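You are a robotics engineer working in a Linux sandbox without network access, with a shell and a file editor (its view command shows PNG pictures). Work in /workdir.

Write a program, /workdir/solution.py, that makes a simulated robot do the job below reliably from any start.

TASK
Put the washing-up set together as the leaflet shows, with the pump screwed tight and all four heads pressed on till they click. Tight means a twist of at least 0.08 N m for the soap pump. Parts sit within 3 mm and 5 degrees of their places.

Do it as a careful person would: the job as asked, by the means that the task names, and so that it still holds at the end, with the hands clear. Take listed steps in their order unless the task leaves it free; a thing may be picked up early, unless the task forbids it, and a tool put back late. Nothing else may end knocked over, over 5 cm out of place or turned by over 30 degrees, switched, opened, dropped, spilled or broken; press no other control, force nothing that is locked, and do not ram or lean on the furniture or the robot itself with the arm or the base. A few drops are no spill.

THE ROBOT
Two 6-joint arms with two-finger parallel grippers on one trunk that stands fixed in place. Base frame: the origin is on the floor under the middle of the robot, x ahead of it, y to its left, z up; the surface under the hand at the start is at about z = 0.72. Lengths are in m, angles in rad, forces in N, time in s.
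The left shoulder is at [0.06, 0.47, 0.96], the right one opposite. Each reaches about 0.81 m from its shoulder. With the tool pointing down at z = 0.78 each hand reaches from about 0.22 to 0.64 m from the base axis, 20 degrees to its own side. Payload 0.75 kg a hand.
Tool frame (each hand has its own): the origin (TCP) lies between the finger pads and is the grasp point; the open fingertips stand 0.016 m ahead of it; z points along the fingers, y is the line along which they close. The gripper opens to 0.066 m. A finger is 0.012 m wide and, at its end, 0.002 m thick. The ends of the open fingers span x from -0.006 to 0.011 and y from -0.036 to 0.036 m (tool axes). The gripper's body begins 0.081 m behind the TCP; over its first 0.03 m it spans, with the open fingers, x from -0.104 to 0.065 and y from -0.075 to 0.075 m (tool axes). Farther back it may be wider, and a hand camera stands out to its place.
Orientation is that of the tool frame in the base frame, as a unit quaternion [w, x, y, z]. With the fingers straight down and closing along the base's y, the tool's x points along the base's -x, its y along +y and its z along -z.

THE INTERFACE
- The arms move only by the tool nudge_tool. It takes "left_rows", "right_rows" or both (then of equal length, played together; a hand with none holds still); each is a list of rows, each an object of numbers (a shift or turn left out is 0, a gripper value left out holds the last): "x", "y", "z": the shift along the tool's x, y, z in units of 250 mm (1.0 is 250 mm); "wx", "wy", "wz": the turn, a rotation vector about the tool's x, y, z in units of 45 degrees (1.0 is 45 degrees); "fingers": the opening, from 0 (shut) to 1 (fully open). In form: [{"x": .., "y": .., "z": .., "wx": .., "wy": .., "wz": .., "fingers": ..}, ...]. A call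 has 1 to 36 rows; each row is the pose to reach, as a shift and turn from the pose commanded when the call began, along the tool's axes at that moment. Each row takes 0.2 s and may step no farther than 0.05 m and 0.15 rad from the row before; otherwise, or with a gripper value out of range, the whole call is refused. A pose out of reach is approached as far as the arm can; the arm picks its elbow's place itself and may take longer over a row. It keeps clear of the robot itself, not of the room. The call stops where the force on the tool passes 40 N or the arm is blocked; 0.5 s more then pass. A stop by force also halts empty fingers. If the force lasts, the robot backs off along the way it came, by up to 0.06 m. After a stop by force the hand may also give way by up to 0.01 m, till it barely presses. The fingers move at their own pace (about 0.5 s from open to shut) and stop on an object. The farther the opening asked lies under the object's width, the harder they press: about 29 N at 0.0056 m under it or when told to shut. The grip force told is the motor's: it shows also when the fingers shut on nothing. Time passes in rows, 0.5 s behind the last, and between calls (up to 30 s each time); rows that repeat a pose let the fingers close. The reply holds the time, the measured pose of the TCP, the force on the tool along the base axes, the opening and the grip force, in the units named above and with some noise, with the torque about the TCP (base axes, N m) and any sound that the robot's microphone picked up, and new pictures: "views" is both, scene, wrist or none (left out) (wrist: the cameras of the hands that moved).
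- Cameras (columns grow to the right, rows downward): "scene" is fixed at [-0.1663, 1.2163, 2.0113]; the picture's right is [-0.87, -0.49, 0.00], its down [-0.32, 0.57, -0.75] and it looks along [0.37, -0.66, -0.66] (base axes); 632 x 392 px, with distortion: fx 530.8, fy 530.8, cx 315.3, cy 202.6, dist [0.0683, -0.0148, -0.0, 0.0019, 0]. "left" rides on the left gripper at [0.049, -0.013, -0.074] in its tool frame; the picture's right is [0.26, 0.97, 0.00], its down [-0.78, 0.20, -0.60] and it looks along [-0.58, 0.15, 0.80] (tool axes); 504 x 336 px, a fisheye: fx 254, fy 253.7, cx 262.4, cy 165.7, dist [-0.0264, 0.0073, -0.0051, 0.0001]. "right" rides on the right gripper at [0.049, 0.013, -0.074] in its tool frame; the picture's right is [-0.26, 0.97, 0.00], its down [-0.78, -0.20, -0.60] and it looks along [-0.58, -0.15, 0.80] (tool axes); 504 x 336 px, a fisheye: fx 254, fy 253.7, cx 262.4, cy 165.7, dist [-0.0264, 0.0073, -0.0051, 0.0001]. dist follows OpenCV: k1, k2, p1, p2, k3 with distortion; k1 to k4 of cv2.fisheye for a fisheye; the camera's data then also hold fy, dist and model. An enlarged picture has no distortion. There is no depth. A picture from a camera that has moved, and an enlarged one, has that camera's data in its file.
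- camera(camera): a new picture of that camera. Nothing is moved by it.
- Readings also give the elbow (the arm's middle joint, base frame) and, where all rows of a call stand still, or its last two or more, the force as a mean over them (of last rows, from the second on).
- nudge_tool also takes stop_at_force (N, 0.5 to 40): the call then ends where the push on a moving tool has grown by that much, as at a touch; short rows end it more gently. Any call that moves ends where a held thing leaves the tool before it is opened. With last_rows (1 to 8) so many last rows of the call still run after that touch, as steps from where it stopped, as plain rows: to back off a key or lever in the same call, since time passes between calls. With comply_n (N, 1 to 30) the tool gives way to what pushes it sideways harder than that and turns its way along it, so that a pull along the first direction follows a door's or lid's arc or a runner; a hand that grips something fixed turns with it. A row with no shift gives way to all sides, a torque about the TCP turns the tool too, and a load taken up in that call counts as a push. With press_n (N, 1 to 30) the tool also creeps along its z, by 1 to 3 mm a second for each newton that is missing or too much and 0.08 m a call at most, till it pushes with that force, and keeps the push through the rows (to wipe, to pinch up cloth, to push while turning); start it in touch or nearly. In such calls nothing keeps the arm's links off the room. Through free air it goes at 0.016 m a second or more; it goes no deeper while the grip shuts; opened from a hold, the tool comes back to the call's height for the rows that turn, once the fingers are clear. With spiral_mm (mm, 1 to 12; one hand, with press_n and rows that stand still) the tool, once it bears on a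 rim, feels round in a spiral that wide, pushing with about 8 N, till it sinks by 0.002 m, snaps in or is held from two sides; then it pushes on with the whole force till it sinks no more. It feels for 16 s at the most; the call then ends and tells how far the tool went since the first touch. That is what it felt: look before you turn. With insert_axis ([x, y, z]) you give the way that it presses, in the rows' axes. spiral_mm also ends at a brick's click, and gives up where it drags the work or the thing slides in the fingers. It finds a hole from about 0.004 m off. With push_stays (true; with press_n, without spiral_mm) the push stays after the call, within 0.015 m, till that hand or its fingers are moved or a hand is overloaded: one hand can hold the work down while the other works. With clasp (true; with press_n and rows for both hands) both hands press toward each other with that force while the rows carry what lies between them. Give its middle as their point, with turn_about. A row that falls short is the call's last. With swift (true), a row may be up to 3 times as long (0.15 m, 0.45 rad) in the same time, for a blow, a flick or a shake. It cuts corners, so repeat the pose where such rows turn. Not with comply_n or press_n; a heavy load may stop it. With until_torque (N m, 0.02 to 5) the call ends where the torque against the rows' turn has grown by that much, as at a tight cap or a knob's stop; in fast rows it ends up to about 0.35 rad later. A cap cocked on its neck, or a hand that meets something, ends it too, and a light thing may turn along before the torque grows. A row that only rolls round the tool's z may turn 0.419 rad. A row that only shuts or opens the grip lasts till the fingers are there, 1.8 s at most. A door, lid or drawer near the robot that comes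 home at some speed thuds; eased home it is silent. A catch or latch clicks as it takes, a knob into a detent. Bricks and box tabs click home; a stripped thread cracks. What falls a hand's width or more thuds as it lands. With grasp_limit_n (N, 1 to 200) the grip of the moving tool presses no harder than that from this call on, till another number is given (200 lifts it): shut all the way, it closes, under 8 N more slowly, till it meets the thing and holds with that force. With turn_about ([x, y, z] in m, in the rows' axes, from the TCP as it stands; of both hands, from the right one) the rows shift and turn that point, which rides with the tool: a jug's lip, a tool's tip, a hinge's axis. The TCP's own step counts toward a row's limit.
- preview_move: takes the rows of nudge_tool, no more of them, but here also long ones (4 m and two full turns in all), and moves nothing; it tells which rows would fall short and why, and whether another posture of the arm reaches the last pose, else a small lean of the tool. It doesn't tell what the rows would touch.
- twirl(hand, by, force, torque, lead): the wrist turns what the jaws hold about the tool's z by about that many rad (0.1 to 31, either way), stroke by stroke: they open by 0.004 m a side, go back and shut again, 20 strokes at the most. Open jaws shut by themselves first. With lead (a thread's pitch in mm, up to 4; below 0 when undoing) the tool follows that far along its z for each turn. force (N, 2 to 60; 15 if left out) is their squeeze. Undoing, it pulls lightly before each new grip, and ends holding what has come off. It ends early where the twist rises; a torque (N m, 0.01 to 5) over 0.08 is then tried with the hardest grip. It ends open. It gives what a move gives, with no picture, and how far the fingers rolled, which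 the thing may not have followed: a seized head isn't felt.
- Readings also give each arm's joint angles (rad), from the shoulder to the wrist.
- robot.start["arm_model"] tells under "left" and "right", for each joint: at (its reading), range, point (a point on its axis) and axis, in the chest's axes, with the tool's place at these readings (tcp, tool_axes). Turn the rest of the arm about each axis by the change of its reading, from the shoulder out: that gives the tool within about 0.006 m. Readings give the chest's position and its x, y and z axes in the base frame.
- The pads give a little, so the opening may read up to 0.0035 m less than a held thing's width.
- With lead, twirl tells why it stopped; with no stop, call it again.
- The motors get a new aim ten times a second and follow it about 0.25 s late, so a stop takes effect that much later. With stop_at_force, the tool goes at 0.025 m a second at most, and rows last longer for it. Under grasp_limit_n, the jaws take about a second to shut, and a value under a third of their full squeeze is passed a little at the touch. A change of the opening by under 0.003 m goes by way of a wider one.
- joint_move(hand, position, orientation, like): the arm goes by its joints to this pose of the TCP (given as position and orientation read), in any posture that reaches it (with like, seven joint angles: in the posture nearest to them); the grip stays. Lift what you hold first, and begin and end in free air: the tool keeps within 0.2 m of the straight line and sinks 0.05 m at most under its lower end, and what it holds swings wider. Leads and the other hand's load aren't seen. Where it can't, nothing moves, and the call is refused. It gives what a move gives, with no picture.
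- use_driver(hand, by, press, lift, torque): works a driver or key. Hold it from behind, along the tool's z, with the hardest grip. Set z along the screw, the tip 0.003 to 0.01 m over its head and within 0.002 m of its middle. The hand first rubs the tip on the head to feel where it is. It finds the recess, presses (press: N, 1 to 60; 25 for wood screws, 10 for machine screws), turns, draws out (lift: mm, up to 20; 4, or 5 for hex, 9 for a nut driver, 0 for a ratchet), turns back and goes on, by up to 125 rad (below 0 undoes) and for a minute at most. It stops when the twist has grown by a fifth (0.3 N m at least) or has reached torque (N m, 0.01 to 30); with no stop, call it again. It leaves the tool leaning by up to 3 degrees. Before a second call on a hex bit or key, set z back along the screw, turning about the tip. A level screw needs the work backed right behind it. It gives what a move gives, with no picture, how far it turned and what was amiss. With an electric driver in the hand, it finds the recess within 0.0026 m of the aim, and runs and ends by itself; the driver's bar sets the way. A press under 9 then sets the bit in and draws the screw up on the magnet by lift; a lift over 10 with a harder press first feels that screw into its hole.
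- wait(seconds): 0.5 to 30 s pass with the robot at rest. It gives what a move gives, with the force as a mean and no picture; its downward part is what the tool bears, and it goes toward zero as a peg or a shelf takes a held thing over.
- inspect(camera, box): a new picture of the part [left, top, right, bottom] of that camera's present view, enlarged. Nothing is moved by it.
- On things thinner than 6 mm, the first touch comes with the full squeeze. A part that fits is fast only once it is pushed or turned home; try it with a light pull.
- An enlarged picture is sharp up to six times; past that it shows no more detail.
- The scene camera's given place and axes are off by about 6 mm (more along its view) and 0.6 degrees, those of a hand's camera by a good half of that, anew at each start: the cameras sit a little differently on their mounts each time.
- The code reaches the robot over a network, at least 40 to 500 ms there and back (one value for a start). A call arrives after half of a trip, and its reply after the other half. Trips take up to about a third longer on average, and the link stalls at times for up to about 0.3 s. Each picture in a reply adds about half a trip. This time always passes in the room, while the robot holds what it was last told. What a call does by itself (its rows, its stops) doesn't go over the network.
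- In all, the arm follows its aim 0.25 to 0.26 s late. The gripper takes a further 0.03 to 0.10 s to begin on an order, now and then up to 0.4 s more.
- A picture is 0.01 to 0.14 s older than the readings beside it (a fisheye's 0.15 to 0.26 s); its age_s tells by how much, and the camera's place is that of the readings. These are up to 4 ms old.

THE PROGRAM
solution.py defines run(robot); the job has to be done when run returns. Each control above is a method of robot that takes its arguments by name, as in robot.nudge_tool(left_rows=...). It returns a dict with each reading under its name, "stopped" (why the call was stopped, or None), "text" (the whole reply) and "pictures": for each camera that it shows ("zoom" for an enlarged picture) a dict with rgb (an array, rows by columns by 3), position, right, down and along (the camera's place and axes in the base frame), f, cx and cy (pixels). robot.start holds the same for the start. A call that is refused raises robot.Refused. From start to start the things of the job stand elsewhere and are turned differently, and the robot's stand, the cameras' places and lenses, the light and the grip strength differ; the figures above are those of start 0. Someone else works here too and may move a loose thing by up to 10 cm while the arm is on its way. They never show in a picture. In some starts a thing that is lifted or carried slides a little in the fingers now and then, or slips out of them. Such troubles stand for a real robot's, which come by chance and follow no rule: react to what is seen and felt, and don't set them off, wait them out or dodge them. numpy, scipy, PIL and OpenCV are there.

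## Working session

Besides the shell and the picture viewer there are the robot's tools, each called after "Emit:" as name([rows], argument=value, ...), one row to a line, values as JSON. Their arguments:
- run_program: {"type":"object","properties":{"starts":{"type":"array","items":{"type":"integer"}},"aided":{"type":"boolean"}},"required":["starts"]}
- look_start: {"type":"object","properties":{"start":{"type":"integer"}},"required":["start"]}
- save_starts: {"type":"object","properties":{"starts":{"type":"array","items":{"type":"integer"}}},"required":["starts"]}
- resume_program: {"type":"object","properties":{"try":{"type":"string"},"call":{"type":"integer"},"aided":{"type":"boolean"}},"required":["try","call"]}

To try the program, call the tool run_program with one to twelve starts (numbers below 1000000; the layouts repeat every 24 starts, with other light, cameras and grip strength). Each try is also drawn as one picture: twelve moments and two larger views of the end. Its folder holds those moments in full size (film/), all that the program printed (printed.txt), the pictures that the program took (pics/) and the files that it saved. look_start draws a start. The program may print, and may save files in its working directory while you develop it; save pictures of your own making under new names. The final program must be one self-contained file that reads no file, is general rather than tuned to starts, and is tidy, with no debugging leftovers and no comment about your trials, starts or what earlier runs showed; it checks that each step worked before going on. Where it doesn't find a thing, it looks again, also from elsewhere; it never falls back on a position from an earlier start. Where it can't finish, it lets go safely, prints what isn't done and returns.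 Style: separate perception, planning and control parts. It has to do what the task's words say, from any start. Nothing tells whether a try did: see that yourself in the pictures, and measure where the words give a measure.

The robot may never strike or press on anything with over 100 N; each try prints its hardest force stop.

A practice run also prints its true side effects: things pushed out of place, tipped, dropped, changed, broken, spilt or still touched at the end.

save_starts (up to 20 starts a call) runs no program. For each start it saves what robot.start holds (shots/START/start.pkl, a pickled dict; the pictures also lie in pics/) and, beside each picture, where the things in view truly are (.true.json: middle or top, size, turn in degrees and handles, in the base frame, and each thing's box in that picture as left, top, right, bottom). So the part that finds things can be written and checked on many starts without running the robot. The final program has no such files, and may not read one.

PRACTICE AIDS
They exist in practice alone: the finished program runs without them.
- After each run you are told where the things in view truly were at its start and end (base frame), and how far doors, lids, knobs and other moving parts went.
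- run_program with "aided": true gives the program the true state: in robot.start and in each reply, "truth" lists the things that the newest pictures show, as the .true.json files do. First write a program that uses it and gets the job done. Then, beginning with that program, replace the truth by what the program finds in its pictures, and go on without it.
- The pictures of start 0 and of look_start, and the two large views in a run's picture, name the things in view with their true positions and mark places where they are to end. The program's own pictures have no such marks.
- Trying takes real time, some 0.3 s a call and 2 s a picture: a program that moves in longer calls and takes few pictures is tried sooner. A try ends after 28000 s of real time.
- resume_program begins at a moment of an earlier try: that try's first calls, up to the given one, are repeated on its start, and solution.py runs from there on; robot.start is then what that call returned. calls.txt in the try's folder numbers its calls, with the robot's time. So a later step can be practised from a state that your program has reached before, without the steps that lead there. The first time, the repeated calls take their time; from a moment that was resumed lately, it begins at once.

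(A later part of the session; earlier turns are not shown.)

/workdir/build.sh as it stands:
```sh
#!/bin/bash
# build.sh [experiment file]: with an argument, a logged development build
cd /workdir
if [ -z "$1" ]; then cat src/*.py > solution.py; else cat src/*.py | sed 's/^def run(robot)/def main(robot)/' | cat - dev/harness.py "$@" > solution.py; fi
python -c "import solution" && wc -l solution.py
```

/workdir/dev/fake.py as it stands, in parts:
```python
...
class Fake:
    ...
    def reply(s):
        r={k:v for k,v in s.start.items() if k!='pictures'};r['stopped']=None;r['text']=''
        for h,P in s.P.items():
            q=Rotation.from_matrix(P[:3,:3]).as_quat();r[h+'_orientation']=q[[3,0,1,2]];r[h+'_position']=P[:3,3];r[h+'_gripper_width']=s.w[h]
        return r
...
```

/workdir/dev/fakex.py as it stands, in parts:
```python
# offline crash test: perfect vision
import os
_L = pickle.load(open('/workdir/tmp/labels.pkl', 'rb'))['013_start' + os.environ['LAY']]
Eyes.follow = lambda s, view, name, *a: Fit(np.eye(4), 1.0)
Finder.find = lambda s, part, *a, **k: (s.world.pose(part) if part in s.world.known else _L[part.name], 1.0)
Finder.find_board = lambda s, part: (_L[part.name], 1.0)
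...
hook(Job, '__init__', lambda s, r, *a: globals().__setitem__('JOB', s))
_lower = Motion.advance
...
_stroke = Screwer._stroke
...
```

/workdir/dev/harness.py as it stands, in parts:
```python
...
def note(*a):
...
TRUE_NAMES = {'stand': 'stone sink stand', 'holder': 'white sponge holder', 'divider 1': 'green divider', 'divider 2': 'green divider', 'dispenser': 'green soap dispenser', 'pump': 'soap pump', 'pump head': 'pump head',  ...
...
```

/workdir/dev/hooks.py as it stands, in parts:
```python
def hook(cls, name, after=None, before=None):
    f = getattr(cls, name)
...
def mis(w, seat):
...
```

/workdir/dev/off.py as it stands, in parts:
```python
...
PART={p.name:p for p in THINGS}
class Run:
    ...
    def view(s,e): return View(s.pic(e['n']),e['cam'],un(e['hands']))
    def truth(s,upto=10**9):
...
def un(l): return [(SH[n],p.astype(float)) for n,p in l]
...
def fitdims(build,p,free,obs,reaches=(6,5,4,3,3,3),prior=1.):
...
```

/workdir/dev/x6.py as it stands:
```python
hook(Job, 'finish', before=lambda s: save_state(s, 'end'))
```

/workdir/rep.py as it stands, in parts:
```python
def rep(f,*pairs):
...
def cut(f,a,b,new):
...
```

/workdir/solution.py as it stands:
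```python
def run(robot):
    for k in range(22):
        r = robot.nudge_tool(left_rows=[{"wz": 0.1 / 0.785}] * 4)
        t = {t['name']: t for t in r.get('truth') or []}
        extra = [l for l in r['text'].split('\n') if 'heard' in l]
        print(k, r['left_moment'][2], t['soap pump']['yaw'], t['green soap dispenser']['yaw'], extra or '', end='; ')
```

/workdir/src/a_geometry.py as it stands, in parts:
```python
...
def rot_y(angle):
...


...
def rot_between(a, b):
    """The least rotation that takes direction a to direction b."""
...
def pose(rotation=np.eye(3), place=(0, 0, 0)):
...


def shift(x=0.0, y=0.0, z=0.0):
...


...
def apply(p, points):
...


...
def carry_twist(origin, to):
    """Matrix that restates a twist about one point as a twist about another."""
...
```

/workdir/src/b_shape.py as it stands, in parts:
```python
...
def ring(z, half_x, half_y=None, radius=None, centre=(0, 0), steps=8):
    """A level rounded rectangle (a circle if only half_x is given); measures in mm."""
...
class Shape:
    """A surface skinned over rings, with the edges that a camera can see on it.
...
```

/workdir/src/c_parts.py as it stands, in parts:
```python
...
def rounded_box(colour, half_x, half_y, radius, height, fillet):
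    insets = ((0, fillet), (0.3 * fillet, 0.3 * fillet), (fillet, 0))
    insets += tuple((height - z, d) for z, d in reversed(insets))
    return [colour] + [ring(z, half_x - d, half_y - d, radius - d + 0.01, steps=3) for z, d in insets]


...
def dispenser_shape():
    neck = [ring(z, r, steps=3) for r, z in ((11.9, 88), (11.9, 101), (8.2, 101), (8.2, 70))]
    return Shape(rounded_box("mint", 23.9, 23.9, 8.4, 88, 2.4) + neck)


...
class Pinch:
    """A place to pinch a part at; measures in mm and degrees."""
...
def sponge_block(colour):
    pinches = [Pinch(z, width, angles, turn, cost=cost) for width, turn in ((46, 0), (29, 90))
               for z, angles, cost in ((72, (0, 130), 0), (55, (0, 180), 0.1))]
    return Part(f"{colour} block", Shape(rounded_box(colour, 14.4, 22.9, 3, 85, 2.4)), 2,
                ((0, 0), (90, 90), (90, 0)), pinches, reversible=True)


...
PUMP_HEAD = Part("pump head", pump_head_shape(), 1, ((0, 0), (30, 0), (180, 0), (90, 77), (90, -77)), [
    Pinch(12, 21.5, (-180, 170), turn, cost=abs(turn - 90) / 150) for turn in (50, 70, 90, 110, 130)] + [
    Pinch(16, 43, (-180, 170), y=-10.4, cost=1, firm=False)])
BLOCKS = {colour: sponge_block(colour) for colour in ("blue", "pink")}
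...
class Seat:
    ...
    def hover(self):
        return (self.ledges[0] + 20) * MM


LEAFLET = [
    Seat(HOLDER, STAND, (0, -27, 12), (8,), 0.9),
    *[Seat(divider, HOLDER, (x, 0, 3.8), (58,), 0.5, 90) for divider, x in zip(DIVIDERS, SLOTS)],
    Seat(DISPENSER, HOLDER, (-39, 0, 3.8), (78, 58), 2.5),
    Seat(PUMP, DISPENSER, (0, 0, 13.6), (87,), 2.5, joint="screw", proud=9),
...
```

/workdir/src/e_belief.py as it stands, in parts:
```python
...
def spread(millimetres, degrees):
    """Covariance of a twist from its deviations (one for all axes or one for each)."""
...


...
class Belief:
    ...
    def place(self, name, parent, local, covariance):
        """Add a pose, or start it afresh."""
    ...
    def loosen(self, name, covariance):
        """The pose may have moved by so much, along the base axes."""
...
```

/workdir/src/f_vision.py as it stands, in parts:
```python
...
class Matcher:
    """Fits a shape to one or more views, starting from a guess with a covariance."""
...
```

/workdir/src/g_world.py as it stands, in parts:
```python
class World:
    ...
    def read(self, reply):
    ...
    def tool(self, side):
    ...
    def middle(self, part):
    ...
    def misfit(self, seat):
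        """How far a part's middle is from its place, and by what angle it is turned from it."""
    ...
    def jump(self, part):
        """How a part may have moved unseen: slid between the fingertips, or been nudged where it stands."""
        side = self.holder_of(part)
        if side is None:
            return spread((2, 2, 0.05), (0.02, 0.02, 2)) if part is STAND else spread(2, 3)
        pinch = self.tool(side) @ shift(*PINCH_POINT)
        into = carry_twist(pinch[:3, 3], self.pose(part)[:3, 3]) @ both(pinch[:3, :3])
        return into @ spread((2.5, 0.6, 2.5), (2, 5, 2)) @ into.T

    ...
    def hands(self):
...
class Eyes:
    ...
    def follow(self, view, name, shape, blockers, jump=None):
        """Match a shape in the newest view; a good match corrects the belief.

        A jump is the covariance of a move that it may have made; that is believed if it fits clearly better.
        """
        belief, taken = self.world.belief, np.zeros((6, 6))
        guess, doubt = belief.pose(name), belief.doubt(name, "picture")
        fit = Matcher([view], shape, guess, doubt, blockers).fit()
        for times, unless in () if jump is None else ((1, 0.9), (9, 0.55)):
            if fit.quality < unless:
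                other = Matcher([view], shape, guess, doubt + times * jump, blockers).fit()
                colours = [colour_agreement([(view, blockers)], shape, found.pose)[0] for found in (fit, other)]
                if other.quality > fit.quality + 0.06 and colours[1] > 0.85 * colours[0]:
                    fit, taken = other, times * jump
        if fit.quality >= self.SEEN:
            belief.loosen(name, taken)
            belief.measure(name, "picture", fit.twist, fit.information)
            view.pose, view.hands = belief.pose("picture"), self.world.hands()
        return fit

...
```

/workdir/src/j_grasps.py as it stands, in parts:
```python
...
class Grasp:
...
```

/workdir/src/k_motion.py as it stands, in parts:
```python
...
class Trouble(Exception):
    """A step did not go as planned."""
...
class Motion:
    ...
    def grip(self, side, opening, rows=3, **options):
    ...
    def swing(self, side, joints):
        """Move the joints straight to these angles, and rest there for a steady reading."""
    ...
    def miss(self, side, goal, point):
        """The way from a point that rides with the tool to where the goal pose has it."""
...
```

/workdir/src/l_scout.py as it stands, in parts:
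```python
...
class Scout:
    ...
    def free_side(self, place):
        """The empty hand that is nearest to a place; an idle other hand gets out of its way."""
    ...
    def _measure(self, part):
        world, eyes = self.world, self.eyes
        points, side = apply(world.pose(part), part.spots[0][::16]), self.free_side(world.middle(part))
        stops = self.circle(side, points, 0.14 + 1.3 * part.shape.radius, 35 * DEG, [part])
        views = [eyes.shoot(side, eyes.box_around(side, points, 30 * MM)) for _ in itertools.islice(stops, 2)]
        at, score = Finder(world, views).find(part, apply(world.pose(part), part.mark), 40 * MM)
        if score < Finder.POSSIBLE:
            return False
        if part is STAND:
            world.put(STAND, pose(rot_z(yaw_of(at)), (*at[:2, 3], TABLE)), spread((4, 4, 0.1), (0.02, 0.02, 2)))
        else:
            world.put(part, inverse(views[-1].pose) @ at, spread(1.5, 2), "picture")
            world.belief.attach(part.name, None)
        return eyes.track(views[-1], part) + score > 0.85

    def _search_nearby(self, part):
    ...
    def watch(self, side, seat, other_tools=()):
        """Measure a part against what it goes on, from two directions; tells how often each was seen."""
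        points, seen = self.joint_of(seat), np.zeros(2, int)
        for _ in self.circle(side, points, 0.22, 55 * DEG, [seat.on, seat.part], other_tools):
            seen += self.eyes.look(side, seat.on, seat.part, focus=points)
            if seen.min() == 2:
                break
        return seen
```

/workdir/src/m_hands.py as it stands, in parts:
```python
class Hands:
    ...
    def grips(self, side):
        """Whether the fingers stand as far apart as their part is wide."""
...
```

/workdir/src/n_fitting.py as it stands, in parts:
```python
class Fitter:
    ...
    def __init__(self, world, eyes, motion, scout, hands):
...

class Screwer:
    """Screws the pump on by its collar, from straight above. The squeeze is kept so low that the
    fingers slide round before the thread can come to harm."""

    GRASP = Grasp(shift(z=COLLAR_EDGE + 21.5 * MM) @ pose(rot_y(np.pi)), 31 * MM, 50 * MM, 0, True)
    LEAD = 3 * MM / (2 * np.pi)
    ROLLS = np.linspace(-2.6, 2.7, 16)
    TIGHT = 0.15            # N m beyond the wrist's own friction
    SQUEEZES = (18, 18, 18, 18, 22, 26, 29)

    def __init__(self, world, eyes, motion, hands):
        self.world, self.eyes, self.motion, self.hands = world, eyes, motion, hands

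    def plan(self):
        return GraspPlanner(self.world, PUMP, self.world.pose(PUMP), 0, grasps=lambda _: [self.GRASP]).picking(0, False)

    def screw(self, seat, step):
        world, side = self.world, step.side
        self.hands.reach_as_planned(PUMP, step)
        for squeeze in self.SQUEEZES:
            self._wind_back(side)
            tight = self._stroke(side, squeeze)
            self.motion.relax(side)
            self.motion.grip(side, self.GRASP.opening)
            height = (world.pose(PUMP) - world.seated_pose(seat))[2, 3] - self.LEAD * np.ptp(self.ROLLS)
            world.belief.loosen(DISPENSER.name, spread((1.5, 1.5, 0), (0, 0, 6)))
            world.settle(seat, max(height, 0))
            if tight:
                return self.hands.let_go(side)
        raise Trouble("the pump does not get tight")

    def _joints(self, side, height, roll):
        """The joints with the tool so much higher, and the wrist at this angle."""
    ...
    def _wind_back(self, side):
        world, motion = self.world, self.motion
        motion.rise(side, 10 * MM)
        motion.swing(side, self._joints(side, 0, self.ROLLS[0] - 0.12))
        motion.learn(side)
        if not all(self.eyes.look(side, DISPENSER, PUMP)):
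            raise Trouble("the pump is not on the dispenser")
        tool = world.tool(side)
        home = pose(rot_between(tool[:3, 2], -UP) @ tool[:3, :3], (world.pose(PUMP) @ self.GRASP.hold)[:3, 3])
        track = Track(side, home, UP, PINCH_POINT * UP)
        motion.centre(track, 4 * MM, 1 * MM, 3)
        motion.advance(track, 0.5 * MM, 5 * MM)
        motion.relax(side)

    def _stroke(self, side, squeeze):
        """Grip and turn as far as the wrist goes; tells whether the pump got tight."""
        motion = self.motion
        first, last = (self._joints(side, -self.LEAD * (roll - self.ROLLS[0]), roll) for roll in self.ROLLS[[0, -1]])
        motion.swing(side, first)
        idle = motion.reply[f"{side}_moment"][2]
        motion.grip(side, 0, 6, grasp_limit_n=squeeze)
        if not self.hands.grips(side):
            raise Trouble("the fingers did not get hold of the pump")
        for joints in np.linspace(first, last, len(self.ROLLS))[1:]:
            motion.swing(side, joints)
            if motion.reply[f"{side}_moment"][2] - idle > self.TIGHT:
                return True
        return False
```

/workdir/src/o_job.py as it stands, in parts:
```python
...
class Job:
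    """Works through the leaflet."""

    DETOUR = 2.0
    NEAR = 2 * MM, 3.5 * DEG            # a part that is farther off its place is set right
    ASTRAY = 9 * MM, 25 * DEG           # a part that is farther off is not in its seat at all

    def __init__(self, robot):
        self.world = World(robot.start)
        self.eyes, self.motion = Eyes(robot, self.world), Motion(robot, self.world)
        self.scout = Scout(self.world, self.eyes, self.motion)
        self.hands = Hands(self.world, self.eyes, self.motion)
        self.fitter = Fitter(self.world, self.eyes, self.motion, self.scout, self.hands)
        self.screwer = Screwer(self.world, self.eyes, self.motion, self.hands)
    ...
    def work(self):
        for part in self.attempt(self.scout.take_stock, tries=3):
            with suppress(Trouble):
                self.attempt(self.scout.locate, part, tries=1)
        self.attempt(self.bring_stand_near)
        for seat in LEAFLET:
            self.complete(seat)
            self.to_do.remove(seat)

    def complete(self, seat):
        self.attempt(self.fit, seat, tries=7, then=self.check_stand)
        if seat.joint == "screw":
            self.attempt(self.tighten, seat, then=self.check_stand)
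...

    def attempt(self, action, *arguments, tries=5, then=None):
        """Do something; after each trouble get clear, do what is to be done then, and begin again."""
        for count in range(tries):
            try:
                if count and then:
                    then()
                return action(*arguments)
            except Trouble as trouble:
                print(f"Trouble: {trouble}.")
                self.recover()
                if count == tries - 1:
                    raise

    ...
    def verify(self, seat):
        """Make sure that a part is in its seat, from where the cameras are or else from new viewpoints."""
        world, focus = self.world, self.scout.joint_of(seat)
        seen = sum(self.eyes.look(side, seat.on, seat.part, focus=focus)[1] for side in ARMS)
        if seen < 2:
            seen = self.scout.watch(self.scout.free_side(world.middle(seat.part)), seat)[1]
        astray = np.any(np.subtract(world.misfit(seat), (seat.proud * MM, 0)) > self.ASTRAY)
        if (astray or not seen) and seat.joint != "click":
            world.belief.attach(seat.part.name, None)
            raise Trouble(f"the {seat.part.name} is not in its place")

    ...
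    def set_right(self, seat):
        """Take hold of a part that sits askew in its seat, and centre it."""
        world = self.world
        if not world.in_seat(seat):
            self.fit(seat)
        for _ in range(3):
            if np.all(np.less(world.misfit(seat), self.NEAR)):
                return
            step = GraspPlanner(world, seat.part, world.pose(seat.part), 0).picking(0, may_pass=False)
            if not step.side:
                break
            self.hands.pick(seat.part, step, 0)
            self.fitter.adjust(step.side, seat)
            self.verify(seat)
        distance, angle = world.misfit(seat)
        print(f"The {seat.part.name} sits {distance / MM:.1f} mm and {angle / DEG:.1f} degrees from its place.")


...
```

View /workdir/tmp/a.png

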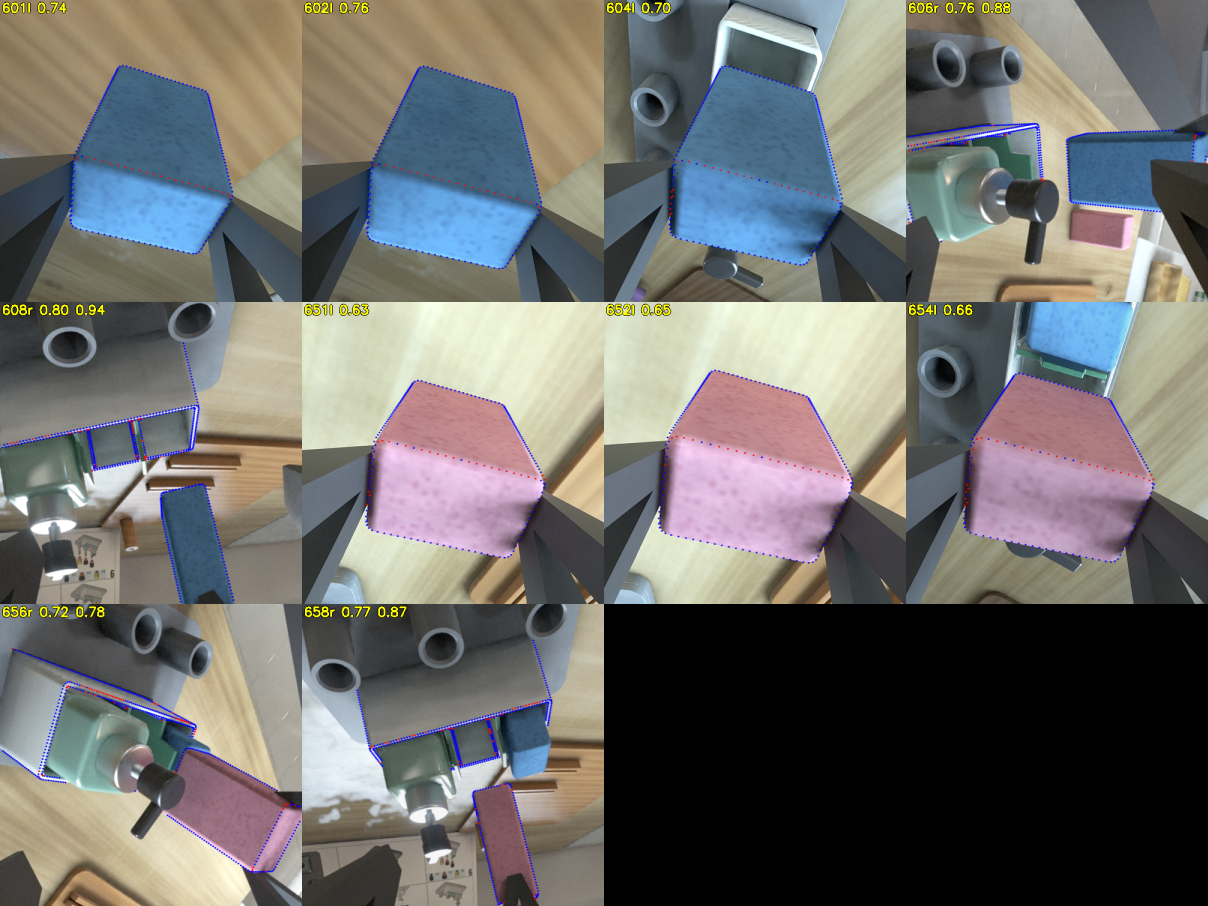

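```bash
cd /workdir && cat dev/off.py; grep -n "CREASE" src/b_shape.py; ls runs; ls dev
```

```text
"""offline helpers: load a try, rebuild views, draw overlays"""
import sys,pickle,glob,json,os
os.environ['OPENBLAS_NUM_THREADS']='1'
exec(''.join(open(f).read() for f in sorted(glob.glob('/workdir/src/*.py')))+open('/workdir/dev/harness.py').read())
sys.path.insert(0,'/workdir/tmp');from mont import mont;from plot import plot
SH={p.name:p.shape for p in THINGS};SH.update({'f+':FINGERS[1],'f-':FINGERS[-1],'tips':OPEN_FINGERTIPS,**{s:a.body for s,a in ARMS.items()}})
PART={p.name:p for p in THINGS}
class Run:
    def __init__(s,name):
        s.dir='/workdir/runs/'+name;L=pickle.load(open(s.dir+'/log.pkl','rb'));s.L=L
        s.calls={e[1]:e[2:] for e in L if e[0]=='call'};s.fits=[e[1] for e in L if e[0]=='fit']
        s.shots=[n for n,c in s.calls.items() if c[0]=='inspect']
        s.files=dict(zip(s.shots[::-1],sorted(glob.glob(s.dir+'/pics/*_zoom.png'),key=lambda f:-int(os.path.basename(f).split('_')[0]))))
    def pic(s,n):
        p=dict(s.calls[n][2]['pictures']['zoom']);p['rgb']=cv2.imread(s.files[n])[...,::-1].copy();return p
    def view(s,e): return View(s.pic(e['n']),e['cam'],un(e['hands']))
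    def truth(s,upto=10**9):
        T={}
        for n,c in s.calls.items():
            if n>upto: break
            seen={}
            for t in c[2].get('truth') or []: seen.setdefault(t['name'],[]).append(t)
            for k,v in seen.items():
                if len(v)>=len(T.get(k,[])):T[k]=v
        return T
def un(l): return [(SH[n],p.astype(float)) for n,p in l]
def bright(rgb):
    im=rgb[...,::-1].astype(float);return np.ascontiguousarray(np.clip((im/np.percentile(im,99))**.75*245,0,255).astype('uint8'))
def draw(v,items,text='',sc=1,blockers=()):
    im=cv2.resize(bright(v.rgb),None,fx=sc,fy=sc,interpolation=cv2.INTER_CUBIC)
    for sh,P,*col in items:
        o=Outline(v,sh,P,[b for b in blockers if b[0] is not sh])
        if not len(o.index): continue
        d,w=o.match(3)
        for p,ww in zip(o.pixels,w): cv2.circle(im,tuple((((p+.5)*sc-.5)*16).round().astype(int)),14,col[0] if col else (0,0,255) if ww<.3 else (255,0,0),-1,cv2.LINE_AA,4)
    cv2.putText(im,text,(3,20),0,.7,(0,0,0),4);cv2.putText(im,text,(3,20),0,.7,(0,255,255),2)
    return im
def shot(R,n,sc=1):
    F=[e for e in R.fits if e['n']==n]
    if not F:
        return draw(View(R.pic(n),np.eye(4),[]),[],str(n),sc)
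    v=R.view(F[0])
    return draw(v,[(SH[e['shape']],v.pose@inverse(e['cam'])@e['pose']) for e in F],f"{n}{F[0]['side'][0]} "+' '.join(f"{e['q']:.2f}" for e in F),sc,un(F[-1]['blockers']))
class Replay:
    """world + eyes fed from a log; goto(n) gives the view of call n"""
    def __init__(s,R):
        s.R=R;s.start=copy.deepcopy(R.calls[0][2])
        for p in s.start['pictures'].values(): p['rgb']=np.zeros((336,504,3),np.uint8)
        s.w=World(s.start);s.e=Eyes(s,s.w)
        globals()['REC']=s;s.n=0;s.truth=R.truth()
    def inspect(s,**k): return {'pictures':{'zoom':s.R.pic(s.n)}}
    def goto(s,n):
        s.n=n;k=max(i for i,c in s.R.calls.items() if i<n and 'left_position' in c[2]);s.w.read(s.R.calls[k][2])
        s.side=s.R.calls[n][1]['camera'];return s.e.shoot(s.side,(0,0,1,1))
def fitdims(build,p,free,obs,reaches=(6,5,4,3,3,3),prior=1.):
    "obs: [view, pose, guess, cov, blockers]"
    p=dict(p);p0=np.array([p[k] for k in free])
    for reach in reaches:
        sh=build(**p);dX=[]
        for k in free:
            s2=build(**{**p,k:p[k]+1e-4});dd,j=cKDTree(s2.edge_points).query(sh.edge_points);dX.append((s2.edge_points[j]-sh.edge_points)/1e-4*(dd<2e-5)[:,None])
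        H=np.eye(len(free))/prior**2;g=-H@(np.array([p[k] for k in free])-p0);rs=[]
        for o in obs:
            v,P,G,C,B=o;ol=Outline(v,sh,P,B);S=np.linalg.inv(C)
            if ol.lengths.sum()<30: continue
            for it in range(3):
                ol.put(P);d,w=ol.match(reach);J=np.einsum('ij,ijk->ik',ol.normals,ol.flow);q=(w*ol.lengths).sum()/ol.lengths.sum();w=w*ol.lengths/20
                A=np.linalg.inv(J.T@(J*w[:,None])+S);b=J.T@(w*d)-S@twist_between(G,P)
                if it<2: P=moved(P,A@b)
            o[1]=P;rs.append((np.sqrt((w*d*d).sum()/w.sum()),q))
            K=np.stack([(J[:,:3]*(x[ol.index]@P[:3,:3].T)).sum(1) for x in dX],1);Bm=K.T@(J*w[:,None])
            H=H+K.T@(K*w[:,None])-Bm@A@Bm.T;g+=K.T@(w*d)-Bm@A@b
        for k,x in zip(free,np.linalg.solve(H,g)):p[k]+=x
    print(' '.join(f'{k}={p[k]:.2f}({s:.2f})' for k,s in zip(free,np.sqrt(np.diag(np.linalg.inv(H))))),np.mean(rs,0),len(rs))
    return p
def dfl(f):
    import inspect;return {k:v.default for k,v in inspect.signature(f).parameters.items()}
def runs(pat): return sorted((os.path.basename(d) for d in glob.glob('/workdir/runs/'+pat)),key=lambda d:(d[:3],int(d.split('start')[1])))
37:    CREASE = np.cos(40 * DEG)
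82:        marked = (bend < self.CREASE) | (self.colours[one] != self.colours[other])
002_start0
003_start2
004_start2
005_start0
005_start14
005_start16
005_start7
006_start14
006_start17
007_start3
008_start1
008_start25
008_start49
008_start73
009_start5
010_start0
010_start3
011_start0
012_start0
013_start1
013_start10
013_start13
013_start17
013_start18
013_start19
013_start2
013_start3
013_start4
013_start7
013_start8
013_start9
014_start0
015_start1
016_start1
017_start1
017_start3
018_start0
018_start2
018_start3
018_start4
019_start0
019_start2
019_start3
019_start4
020_start0
020_start2
020_start3
020_start4
021_start0
022_start0
023_start0
024_start0
025_start0
026_start0
027_start0
c1.py
c2.py
c3.py
d0.py
d1.py
d2.py
d3.py
d4.py
d5.py
d6.py
d7.py
e1.py
e2.py
e3.py
e4.py
e5.py
e6.py
fake.py
fakex.py
fitdim.py
harness.py
hooks.py
k1.py
lib0.py
m1.py
m2.py
m3.py
m4.py
m5.py
m6.py
m7.py
m8.py
m9.py
n1.py
n2.py
off.py
p1.py
p2.py
q1.py
q2.py
q3.py
q4.py
tm.py
x0.py
x1.py
x2.py
x3.py
x4.py
x5.py
x6.py
x7.py
x8.py
```

```bash
cd /workdir && cat > dev/r1.py <<'E'
exec(open('/workdir/dev/off.py').read())
def rb(colour, hx, hy, r, h, f, n, steps=3):
    ins = tuple((f*(1-np.cos(a)), f*(1-np.sin(a))) for a in np.linspace(0, np.pi/2, n+1))
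    ins += tuple((h - z, d) for z, d in reversed(ins))
    return [colour] + [ring(z, hx - d, hy - d, r - d + 0.01, steps=steps) for z, d in ins]
obs=[]
for r in ['026_start0','020_start0','020_start2','020_start3','020_start4']:
    R=Run(r)
    for e in R.fits:
        if 'block' in e['name'] and e['q']>.5:
            t=R.truth(e['n'])[TRUE_NAMES[e['name']]][0]
            obs.append((R,e,t['tilt']))
print(len(obs))
def build(hx=14.4,hy=22.9,r=3.,h=85.,f=2.4): return Shape(rb('blue',hx,hy,max(r,f),h,f,3))
if len(sys.argv)>1:
    O=[[R.view(e),e['after'],e['after'],e['cov']+spread(.7,.7),un(e['blockers'])] for R,e,t in obs]
    fitdims(lambda hx,hy,h,f:build(hx,hy,f,h,f),dict(hx=14.4,hy=22.9,h=85.,f=2.7),['hx','hy','h','f'],O); sys.exit()
for name,sh in [('old',BLOCKS['blue'].shape),('smooth',build()),('s2',build(14.5,23,4,85,4))]:
    out=[]
    for R,e,t in obs:
        v=R.view(e);B=un(e['blockers']);G=e['after']
        top=apply(G,[0,0,.08 if G[2,2]>0 else .005])
        if t==0: G=pose(rot_between(G[:3,2]*np.sign(G[2,2]),UP),top)@shift(*-top)@G
        A=carry_twist(top,G[:3,3])
        a=Matcher([v],sh,G,A@spread(1,.2)@A.T,B).fit();b=Matcher([v],sh,G,A@spread(1.5,3)@A.T,B).fit()
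        out.append((t,a.quality,b.quality-a.quality,np.degrees(np.arccos(abs(b.pose[2,2])))))
    out=np.array(out);z=out[out[:,0]==0]
    print(name,len(z),'q',z[:,1].mean().round(2),'gain',np.percentile(z[:,2],[50,90,100]),'tilt',np.percentile(z[:,3],[50,75,90,100]))
E
python dev/r1.py; python dev/r1.py fit
```

```text
103
old 62 q 0.73 gain [0.02 0.1  0.19] tilt [0.77 2.25 3.32 5.2 ]
smooth 62 q 0.9 gain [0.   0.03 0.08] tilt [0.37 0.79 1.4  4.88]
s2 62 q 0.92 gain [0.   0.02 0.06] tilt [0.23 0.37 0.7  3.29]
103
hx=14.56(0.02) hy=23.06(0.02) h=85.38(0.09) f=3.92(0.05) [0.38 0.91] 103
```

```bash
cd /workdir && sed -n 1,39p src/b_shape.py && cat > dev/r1.py <<'E'
exec(open('/workdir/dev/off.py').read())
def rb(colour, hx, hy, r, h, f, n=3, steps=3):
    ins = tuple((f*(1-np.cos(a)), f*(1-np.sin(a))) for a in np.linspace(0, np.pi/2, n+1))
    ins += tuple((h - z, d) for z, d in reversed(ins))
    return [colour] + [ring(z, hx - d, hy - d, r - d + 0.01, steps=steps) for z, d in ins]
RS=[Run(r) for r in ['026_start0','020_start0','020_start2','020_start3','020_start4']]
def gather(name):
    obs=[]
    for R in RS:
        for e in R.fits:
            if e['name'].endswith(name) and e['q']>.5:
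                t=R.truth(e['n'])[TRUE_NAMES[e['name']]][0]
                obs.append((R,e,t['tilt']))
    return obs
def rate(name,sh,obs):
    out=[]
    for R,e,t in obs:
        if t: continue
        v=R.view(e);B=un(e['blockers']);G=e['after']
        top=apply(G,[0,0,1.7*sh.middle[2] if G[2,2]>0 else .005])
        G=pose(rot_between(G[:3,2]*np.sign(G[2,2]),UP),top)@shift(*-top)@G
        A=carry_twist(top,G[:3,3])
        a=Matcher([v],sh,G,A@spread(1,(.2,.2,1))@A.T,B).fit();b=Matcher([v],sh,G,A@spread(1.5,3)@A.T,B).fit()
        out.append((t,a.quality,b.quality-a.quality,np.degrees(np.arccos(abs(b.pose[2,2])))))
    z=np.array(out)
    print(name,len(z),'q',z[:,1].mean().round(2),'gain',np.percentile(z[:,2],[50,90,100]),'tilt',np.percentile(z[:,3],[50,75,90,100]))
E
cat > dev/r2.py <<'E'
exec(open('/workdir/dev/r1.py').read())
obs=gather('dispenser')
def build(hx=24,r=8.,h=88.,f=6.,n=12.,top=101.):
    return Shape(rb('mint',hx,hx,max(r,f),h,f)+[ring(z, q, steps=3) for q, z in ((n, h), (n, top), (8.2, top), (8.2, 70))])
rate('old',DISPENSER.shape,obs)
for f in (3,5,8): rate(f,build(f=f),obs)
O=[[R.view(e),e['after'],e['after'],e['cov']+spread(.7,.7),un(e['blockers'])] for R,e,t in obs]
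fitdims(build,dict(hx=24,r=8.4,h=88.,f=4.,n=12.,top=101.),['hx','r','h','f','n'],O); del O
for n in ('holder','pump','pump head','teal handle','orange handle','teal head','orange head','purple head'):
    rate(n,PART[n].shape,gather(n)[::3 if n=='holder' else 1])
E
python dev/r2.py
```

```text
# ======================================================================================
# Models: the shapes of the parts and of the hands
# ======================================================================================

def ring(z, half_x, half_y=None, radius=None, centre=(0, 0), steps=8):
    """A level rounded rectangle (a circle if only half_x is given); measures in mm."""
    half_y = half_x if half_y is None else half_y
    radius = half_x - 0.002 if radius is None else radius
    points = []
    for quarter, (sx, sy) in enumerate(((1, 1), (-1, 1), (-1, -1), (1, -1))):
        for a in (quarter + np.linspace(0, 1, steps + 1)) * np.pi / 2:
            points.append((centre[0] + sx * (half_x - radius) + radius * np.cos(a),
                           centre[1] + sy * (half_y - radius) + radius * np.sin(a), z))
    return np.array(points) * MM


def frame(z, x0, x1, y0, y1):
    """A level rectangle; measures in mm."""
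    return np.array([(x1, y1, z), (x0, y1, z), (x0, y0, z), (x1, y0, z)]) * MM


def turned(*profile, centre=(0, 0)):
    """Rings of a turned piece from (radius, height) pairs; a word sets the colour."""
    return [p if isinstance(p, str) else ring(p[1], p[0], centre=centre) for p in profile]


def block(colour, x0, x1, y0, y1, z0, z1):
    return [colour, frame(z0, x0, x1, y0, y1), frame(z1, x0, x1, y0, y1)]


class Shape:
    """A surface skinned over rings, with the edges that a camera can see on it.

    Each piece is a list of rings, with colour names between them, closed at both ends.
    """

    CREASE = np.cos(40 * DEG)

    def __init__(self, *pieces, spacing=2 * MM):
old 44 q 0.68 gain [0.01 0.04 0.08] tilt [0.6  1.05 2.07 3.1 ]
3 44 q 0.78 gain [0.   0.02 0.03] tilt [0.35 0.62 0.96 3.24]
5 44 q 0.73 gain [0.01 0.04 0.09] tilt [0.84 1.09 1.69 4.83]
8 44 q 0.65 gain [0.03 0.08 0.18] tilt [1.5  2.63 4.11 7.55]
hx=24.02(0.02) r=8.76(0.05) h=87.92(0.05) f=2.79(0.08) n=11.78(0.02) [0.6 0.8] 70
holder 41 q 0.7 gain [0.   0.03 0.07] tilt [0.58 0.7  0.91 1.59]
pump 18 q 0.67 gain [0.02 0.05 0.13] tilt [1.1  1.45 1.68 2.15]
pump head 6 q 0.71 gain [0.02 0.02 0.02] tilt [1.82 2.66 4.08 5.32]
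teal handle 25 q 0.86 gain [0.01 0.02 0.08] tilt [0.48 0.6  0.79 1.53]
orange handle 23 q 0.85 gain [0.   0.01 0.03] tilt [0.45 0.72 0.85 1.19]
teal head 17 q 0.76 gain [0.02 0.08 0.1 ] tilt [0.84 1.44 2.18 4.14]
orange head 10 q 0.93 gain [0.01 0.02 0.03] tilt [0.38 0.45 1.01 1.71]
purple head 6 q 0.86 gain [0.02 0.03 0.03] tilt [0.99 1.23 1.73 2.19]
```

```bash
cd /workdir && cat rep.py && python - <<'E'
from rep import *
rep('c', '''    insets = ((0, fillet), (0.3 * fillet, 0.3 * fillet), (fillet, 0))
    insets += tuple((height - z, d) for z, d in reversed(insets))
''', '''    insets = [(fillet * (1 - np.cos(a)), fillet * (1 - np.sin(a))) for a in np.linspace(0, np.pi / 2, 4)]
    insets += [(height - z, d) for z, d in reversed(insets)]
''', 'rounded_box("mint", 23.9, 23.9, 8.4, 88, 2.4)', 'rounded_box("mint", 24, 24, 8.7, 88, 2.8)',
'rounded_box(colour, 14.4, 22.9, 3, 85, 2.4)', 'rounded_box(colour, 14.5, 23, 4, 85, 4)',
'''Pinch(12, 21.5, (-180, 170), turn, cost=abs(turn - 90) / 150) for turn in (50, 70, 90, 110, 130)] + [
    Pinch(16, 43, (-180, 170), y=-10.4, cost=1, firm=False)])''',
'''Pinch(12, 21.5, (-180, 170), 90), Pinch(16, 43, (-180, 170), y=-10.4, cost=1, firm=False),
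    *[Pinch(12, 21.5, (-180, 170), 90 + skew, cost=abs(skew) / 60, firm=False) for skew in (-35, -20, 20, 35)]])''',
'''        return (self.ledges[0] + 20) * MM
''', '''        return (self.ledges[0] + 20) * MM

    @property
    def roomy(self):
        """Whether the part can stand in its seat and yet be too far from its place."""
        return self.joint == "loose" and self.play > 2
''')
rep('g', 'other.quality > fit.quality + 0.06', 'other.quality > fit.quality + 0.08',
'''        if side is None:
            return spread((2, 2, 0.05), (0.02, 0.02, 2)) if part is STAND else spread(2, 3)
''', '''        if part is STAND:
            return spread((2, 2, 0.05), (0.02, 0.02, 2))
        if self.belief.nodes[part.name].parent == HOLDER.name:
            return spread((2, 2, 0.7), (0.3, 0.3, 4))
        if side is None:
            return spread(2, 3)
''')
cut('n', 'class Screwer:', '    def __init__(self, world, eyes, motion, hands):\n        self.world, self.eyes, self.motion, self.hands = world, eyes, motion, hands', '''class Screwer:
    """Screws the pump on by its collar, from straight above, in strokes of the wrist."""

    GRASP = Grasp(shift(z=COLLAR_EDGE + 21.5 * MM) @ pose(rot_y(np.pi)), 31 * MM, 50 * MM, 0, True)
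    LEAD = 3 * MM / (2 * np.pi)
    FIRST_ROLL, STROKE = -2.6, 5.3
    SNUG, TIGHT = 0.08, 0.19            # N m beyond the wrist's own friction
    SQUEEZES = (20, 20, 20, 22, 25, 29, 29, 29)

''')
rep('n', 'self.LEAD * np.ptp(self.ROLLS)', 'self.LEAD * turned', 'tight = self._stroke(side, squeeze)', 'turned, tight = self._stroke(side, squeeze)', 'self.ROLLS[0] - 0.12', 'self.FIRST_ROLL - 0.12')
cut('n', '    def _stroke(', None, '''    def _stroke(self, side, squeeze):
        """Grip and turn as far as the wrist goes, slowly once the pump is snug; tells how far, and if it is tight."""
        motion = self.motion
        first, last = (self._joints(side, -self.LEAD * turn, self.FIRST_ROLL + turn) for turn in (0, self.STROKE))
        motion.swing(side, first)
        idle, start = motion.reply[f"{side}_moment"][2], self.world.tool(side)
        motion.grip(side, 0, 6, grasp_limit_n=squeeze)
        if not self.hands.grips(side):
            raise Trouble("the fingers did not get hold of the pump")
        turned = twist = drift = 0.0
        while turned < self.STROKE and twist < self.TIGHT and drift < 4.5 * MM:
            turned = min(turned + (0.08 if twist > self.SNUG else 0.32), self.STROKE)
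            motion.swing(side, first + (last - first) * turned / self.STROKE)
            twist = motion.reply[f"{side}_moment"][2] - idle
            drift = norm(motion.miss(side, start, PINCH_POINT * UP)[:2])
        return turned, twist >= self.TIGHT
''')
rep('o', '''    NEAR = 2 * MM, 3.5 * DEG            # a part that is farther off its place is set right
''', '''    CENTRED = 1.7 * MM, 3 * DEG         # a part in a roomy seat that is farther off its place is set right
    NEAR = 2.6 * MM, 4 * DEG            # the same in a snug seat
''', '''            self.to_do.remove(seat)

''', '''            self.to_do.remove(seat)
            if seat.part in (PUMP_HEAD, BLOCKS["pink"]) or not self.to_do:
                self.review()

''', '''    def attempt(self''', '''    def review(self):
        """See to the parts in roomy seats, which later steps may have nudged."""
        for seat in LEAFLET:
            if seat.roomy and seat not in self.to_do:
                self.world.belief.loosen(seat.part.name, 0.2 * self.world.jump(seat.part))
                self.attempt(self.scout.check, seat)
                self.attempt(self.set_right, seat, then=self.check_stand)

    def attempt(self''',
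'seen = self.scout.watch(self.scout.free_side(world.middle(seat.part)), seat)[1]', 'seen = self.scout.check(seat)',
'''        for _ in range(3):
            if np.all(np.less(world.misfit(seat), self.NEAR)):''', '''        for _ in range(5):
            if np.all(np.less(world.misfit(seat), self.CENTRED if seat.roomy else self.NEAR)):''')
cut('l', '        return seen\n', None, '''        return seen

    def check(self, seat):
        """Have a free hand look at a part in its seat; tells how often it was seen."""
        return self.watch(self.free_side(self.world.middle(seat.part)), seat)[1]
''')
E
sed -n '/^class Screwer/,/def _joints/p' src/n_fitting.py; tail -22 src/l_scout.py; cat >> dev/hooks.py <<'E'
hook(Scout, 'check', lambda s, r, seat: note('CHECK', seat.part.name, r, *mis(s.world, seat)))
hook(Fitter, 'adjust', before=lambda s, side, seat: note('ADJUST', seat.part.name))
hook(Screwer, '_stroke', lambda s, r, *a: note('STROKE', *r))
E
export LAY=2; ./build.sh dev/hooks.py dev/fakex.py dev/x6.py && timeout 500 python dev/fake.py $LAY | tail -5
```

```text
def rep(f,*pairs):
    import glob
    p=glob.glob(f'/workdir/src/{f}_*.py')[0] if len(f)==1 else '/workdir/'+f;s=open(p).read()
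    for a,b in zip(pairs[::2],pairs[1::2]):
        assert s.count(a)==1,(p,s.count(a),a);s=s.replace(a,b)
    open(p,'w').write(s)
def cut(f,a,b,new):
    "replace from marker a up to (not including) marker b; b None = to the end"
    import glob
    p=glob.glob(f'/workdir/src/{f}_*.py')[0] if len(f)==1 else '/workdir/'+f;s=open(p).read()
    assert s.count(a)==1,(p,s.count(a),a);i=s.index(a);j=len(s) if b is None else s.index(b,i+1)
    open(p,'w').write(s[:i]+new+s[j:])
class Screwer:
    """Screws the pump on by its collar, from straight above, in strokes of the wrist."""

    GRASP = Grasp(shift(z=COLLAR_EDGE + 21.5 * MM) @ pose(rot_y(np.pi)), 31 * MM, 50 * MM, 0, True)
    LEAD = 3 * MM / (2 * np.pi)
    FIRST_ROLL, STROKE = -2.6, 5.3
    SNUG, TIGHT = 0.08, 0.19            # N m beyond the wrist's own friction
    SQUEEZES = (20, 20, 20, 22, 25, 29, 29, 29)

    def __init__(self, world, eyes, motion, hands):
        self.world, self.eyes, self.motion, self.hands = world, eyes, motion, hands

    def plan(self):
        return GraspPlanner(self.world, PUMP, self.world.pose(PUMP), 0, grasps=lambda _: [self.GRASP]).picking(0, False)

    def screw(self, seat, step):
        world, side = self.world, step.side
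        self.hands.reach_as_planned(PUMP, step)
        for squeeze in self.SQUEEZES:
            self._wind_back(side)
            turned, tight = self._stroke(side, squeeze)
            self.motion.relax(side)
            self.motion.grip(side, self.GRASP.opening)
            height = (world.pose(PUMP) - world.seated_pose(seat))[2, 3] - self.LEAD * turned
            world.belief.loosen(DISPENSER.name, spread((1.5, 1.5, 0), (0, 0, 6)))
            world.settle(seat, max(height, 0))
            if tight:
                return self.hands.let_go(side)
        raise Trouble("the pump does not get tight")

    def _joints(self, side, height, roll):
        self.motion.park(*ARMS)
        return Finder(self.world, self.survey()).find(part)

    def joint_of(self, seat):
        """Points on a part and on what it goes on, about where the two meet."""
        world = self.world
        mouth = apply(world.seated_pose(seat), UP * seat.ledges[0] * MM)
        points = np.vstack([apply(world.pose(part), part.spots[0][::8]) for part in (seat.on, seat.part)])
        return points[norm(points - mouth, axis=1) < 90 * MM]

    def watch(self, side, seat, other_tools=()):
        """Measure a part against what it goes on, from two directions; tells how often each was seen."""
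        points, seen = self.joint_of(seat), np.zeros(2, int)
        for _ in self.circle(side, points, 0.22, 55 * DEG, [seat.on, seat.part], other_tools):
            seen += self.eyes.look(side, seat.on, seat.part, focus=points)
            if seen.min() == 2:
                break
        return seen

    def check(self, seat):
        """Have a free hand look at a part in its seat; tells how often it was seen."""
        return self.watch(self.free_side(self.world.middle(seat.part)), seat)[1]
2825 solution.py
Trouble: the pump does not get tight.
Trouble: the pump does not get tight.
Giving up: the pump does not get tight.
Not done: pump on dispenser, pump head on pump, blue block on holder, pink block on holder, teal handle on stand, orange handle on stand, purple handle on stand, teal head on teal handle, orange head on orange handle, purple head on purple handle.
calls 1592 real 46 in calls 1 cpu 49
```

```bash
cd /workdir && grep -n "moment" dev/fake.py dev/fakex.py | cut -c1-220; python - <<'E'
from rep import *
rep('n', '(0.08 if twist > self.SNUG else 0.32)', '(0.08 if twist > self.SNUG or turned < 0.2 else 0.32)')
E
free -m | head -2
```

```text
               total        used        free      shared  buff/cache   available
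Mem:            3984         317        3731          13         119        3667
```

```bash
cd /workdir && cat dev/fakex.py | cut -c1-220
```

```text
# offline crash test: perfect vision
import os
_L = pickle.load(open('/workdir/tmp/labels.pkl', 'rb'))['013_start' + os.environ['LAY']]
Eyes.follow = lambda s, view, name, *a: Fit(np.eye(4), 1.0)
Finder.find = lambda s, part, *a, **k: (s.world.pose(part) if part in s.world.known else _L[part.name], 1.0)
Finder.find_board = lambda s, part: (_L[part.name], 1.0)
hook(Motion, 'grip', lambda s, r, side, o, *a, **k: o == 0 and (REC.robot.w.__setitem__(side, JOB.hands.grasps[side].width), s.world.openings.__setitem__(side, JOB.hands.grasps[side].width)))
hook(Job, '__init__', lambda s, r, *a: globals().__setitem__('JOB', s))
_lower = Motion.advance
Motion.advance = lambda s, t, to, step: _lower(s, t, max(to, 0), step) and to >= 0
hook(Fitter, '_press', before=lambda s, *a: setattr(s.motion, 'clicks', s.motion.clicks + 1))
_stroke = Screwer._stroke
Screwer._stroke = lambda s, side, q: _stroke(s, side, q) or q > 10
```

```bash
cd /workdir && sed -i 's/^Screwer._stroke = .*/Screwer._stroke = lambda s, side, q: (_stroke(s, side, q)[0], q > 20)/' dev/fakex.py && export LAY=2 && ./build.sh dev/hooks.py dev/fakex.py dev/x6.py && timeout 500 python dev/fake.py $LAY | tail -5 | cut -c1-200; ./build.sh dev/hooks.py dev/x6.py
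```

```text
2825 solution.py
The washing-up set is put together.
calls 1154 real 83 in calls 0 cpu 106
2812 solution.py
```

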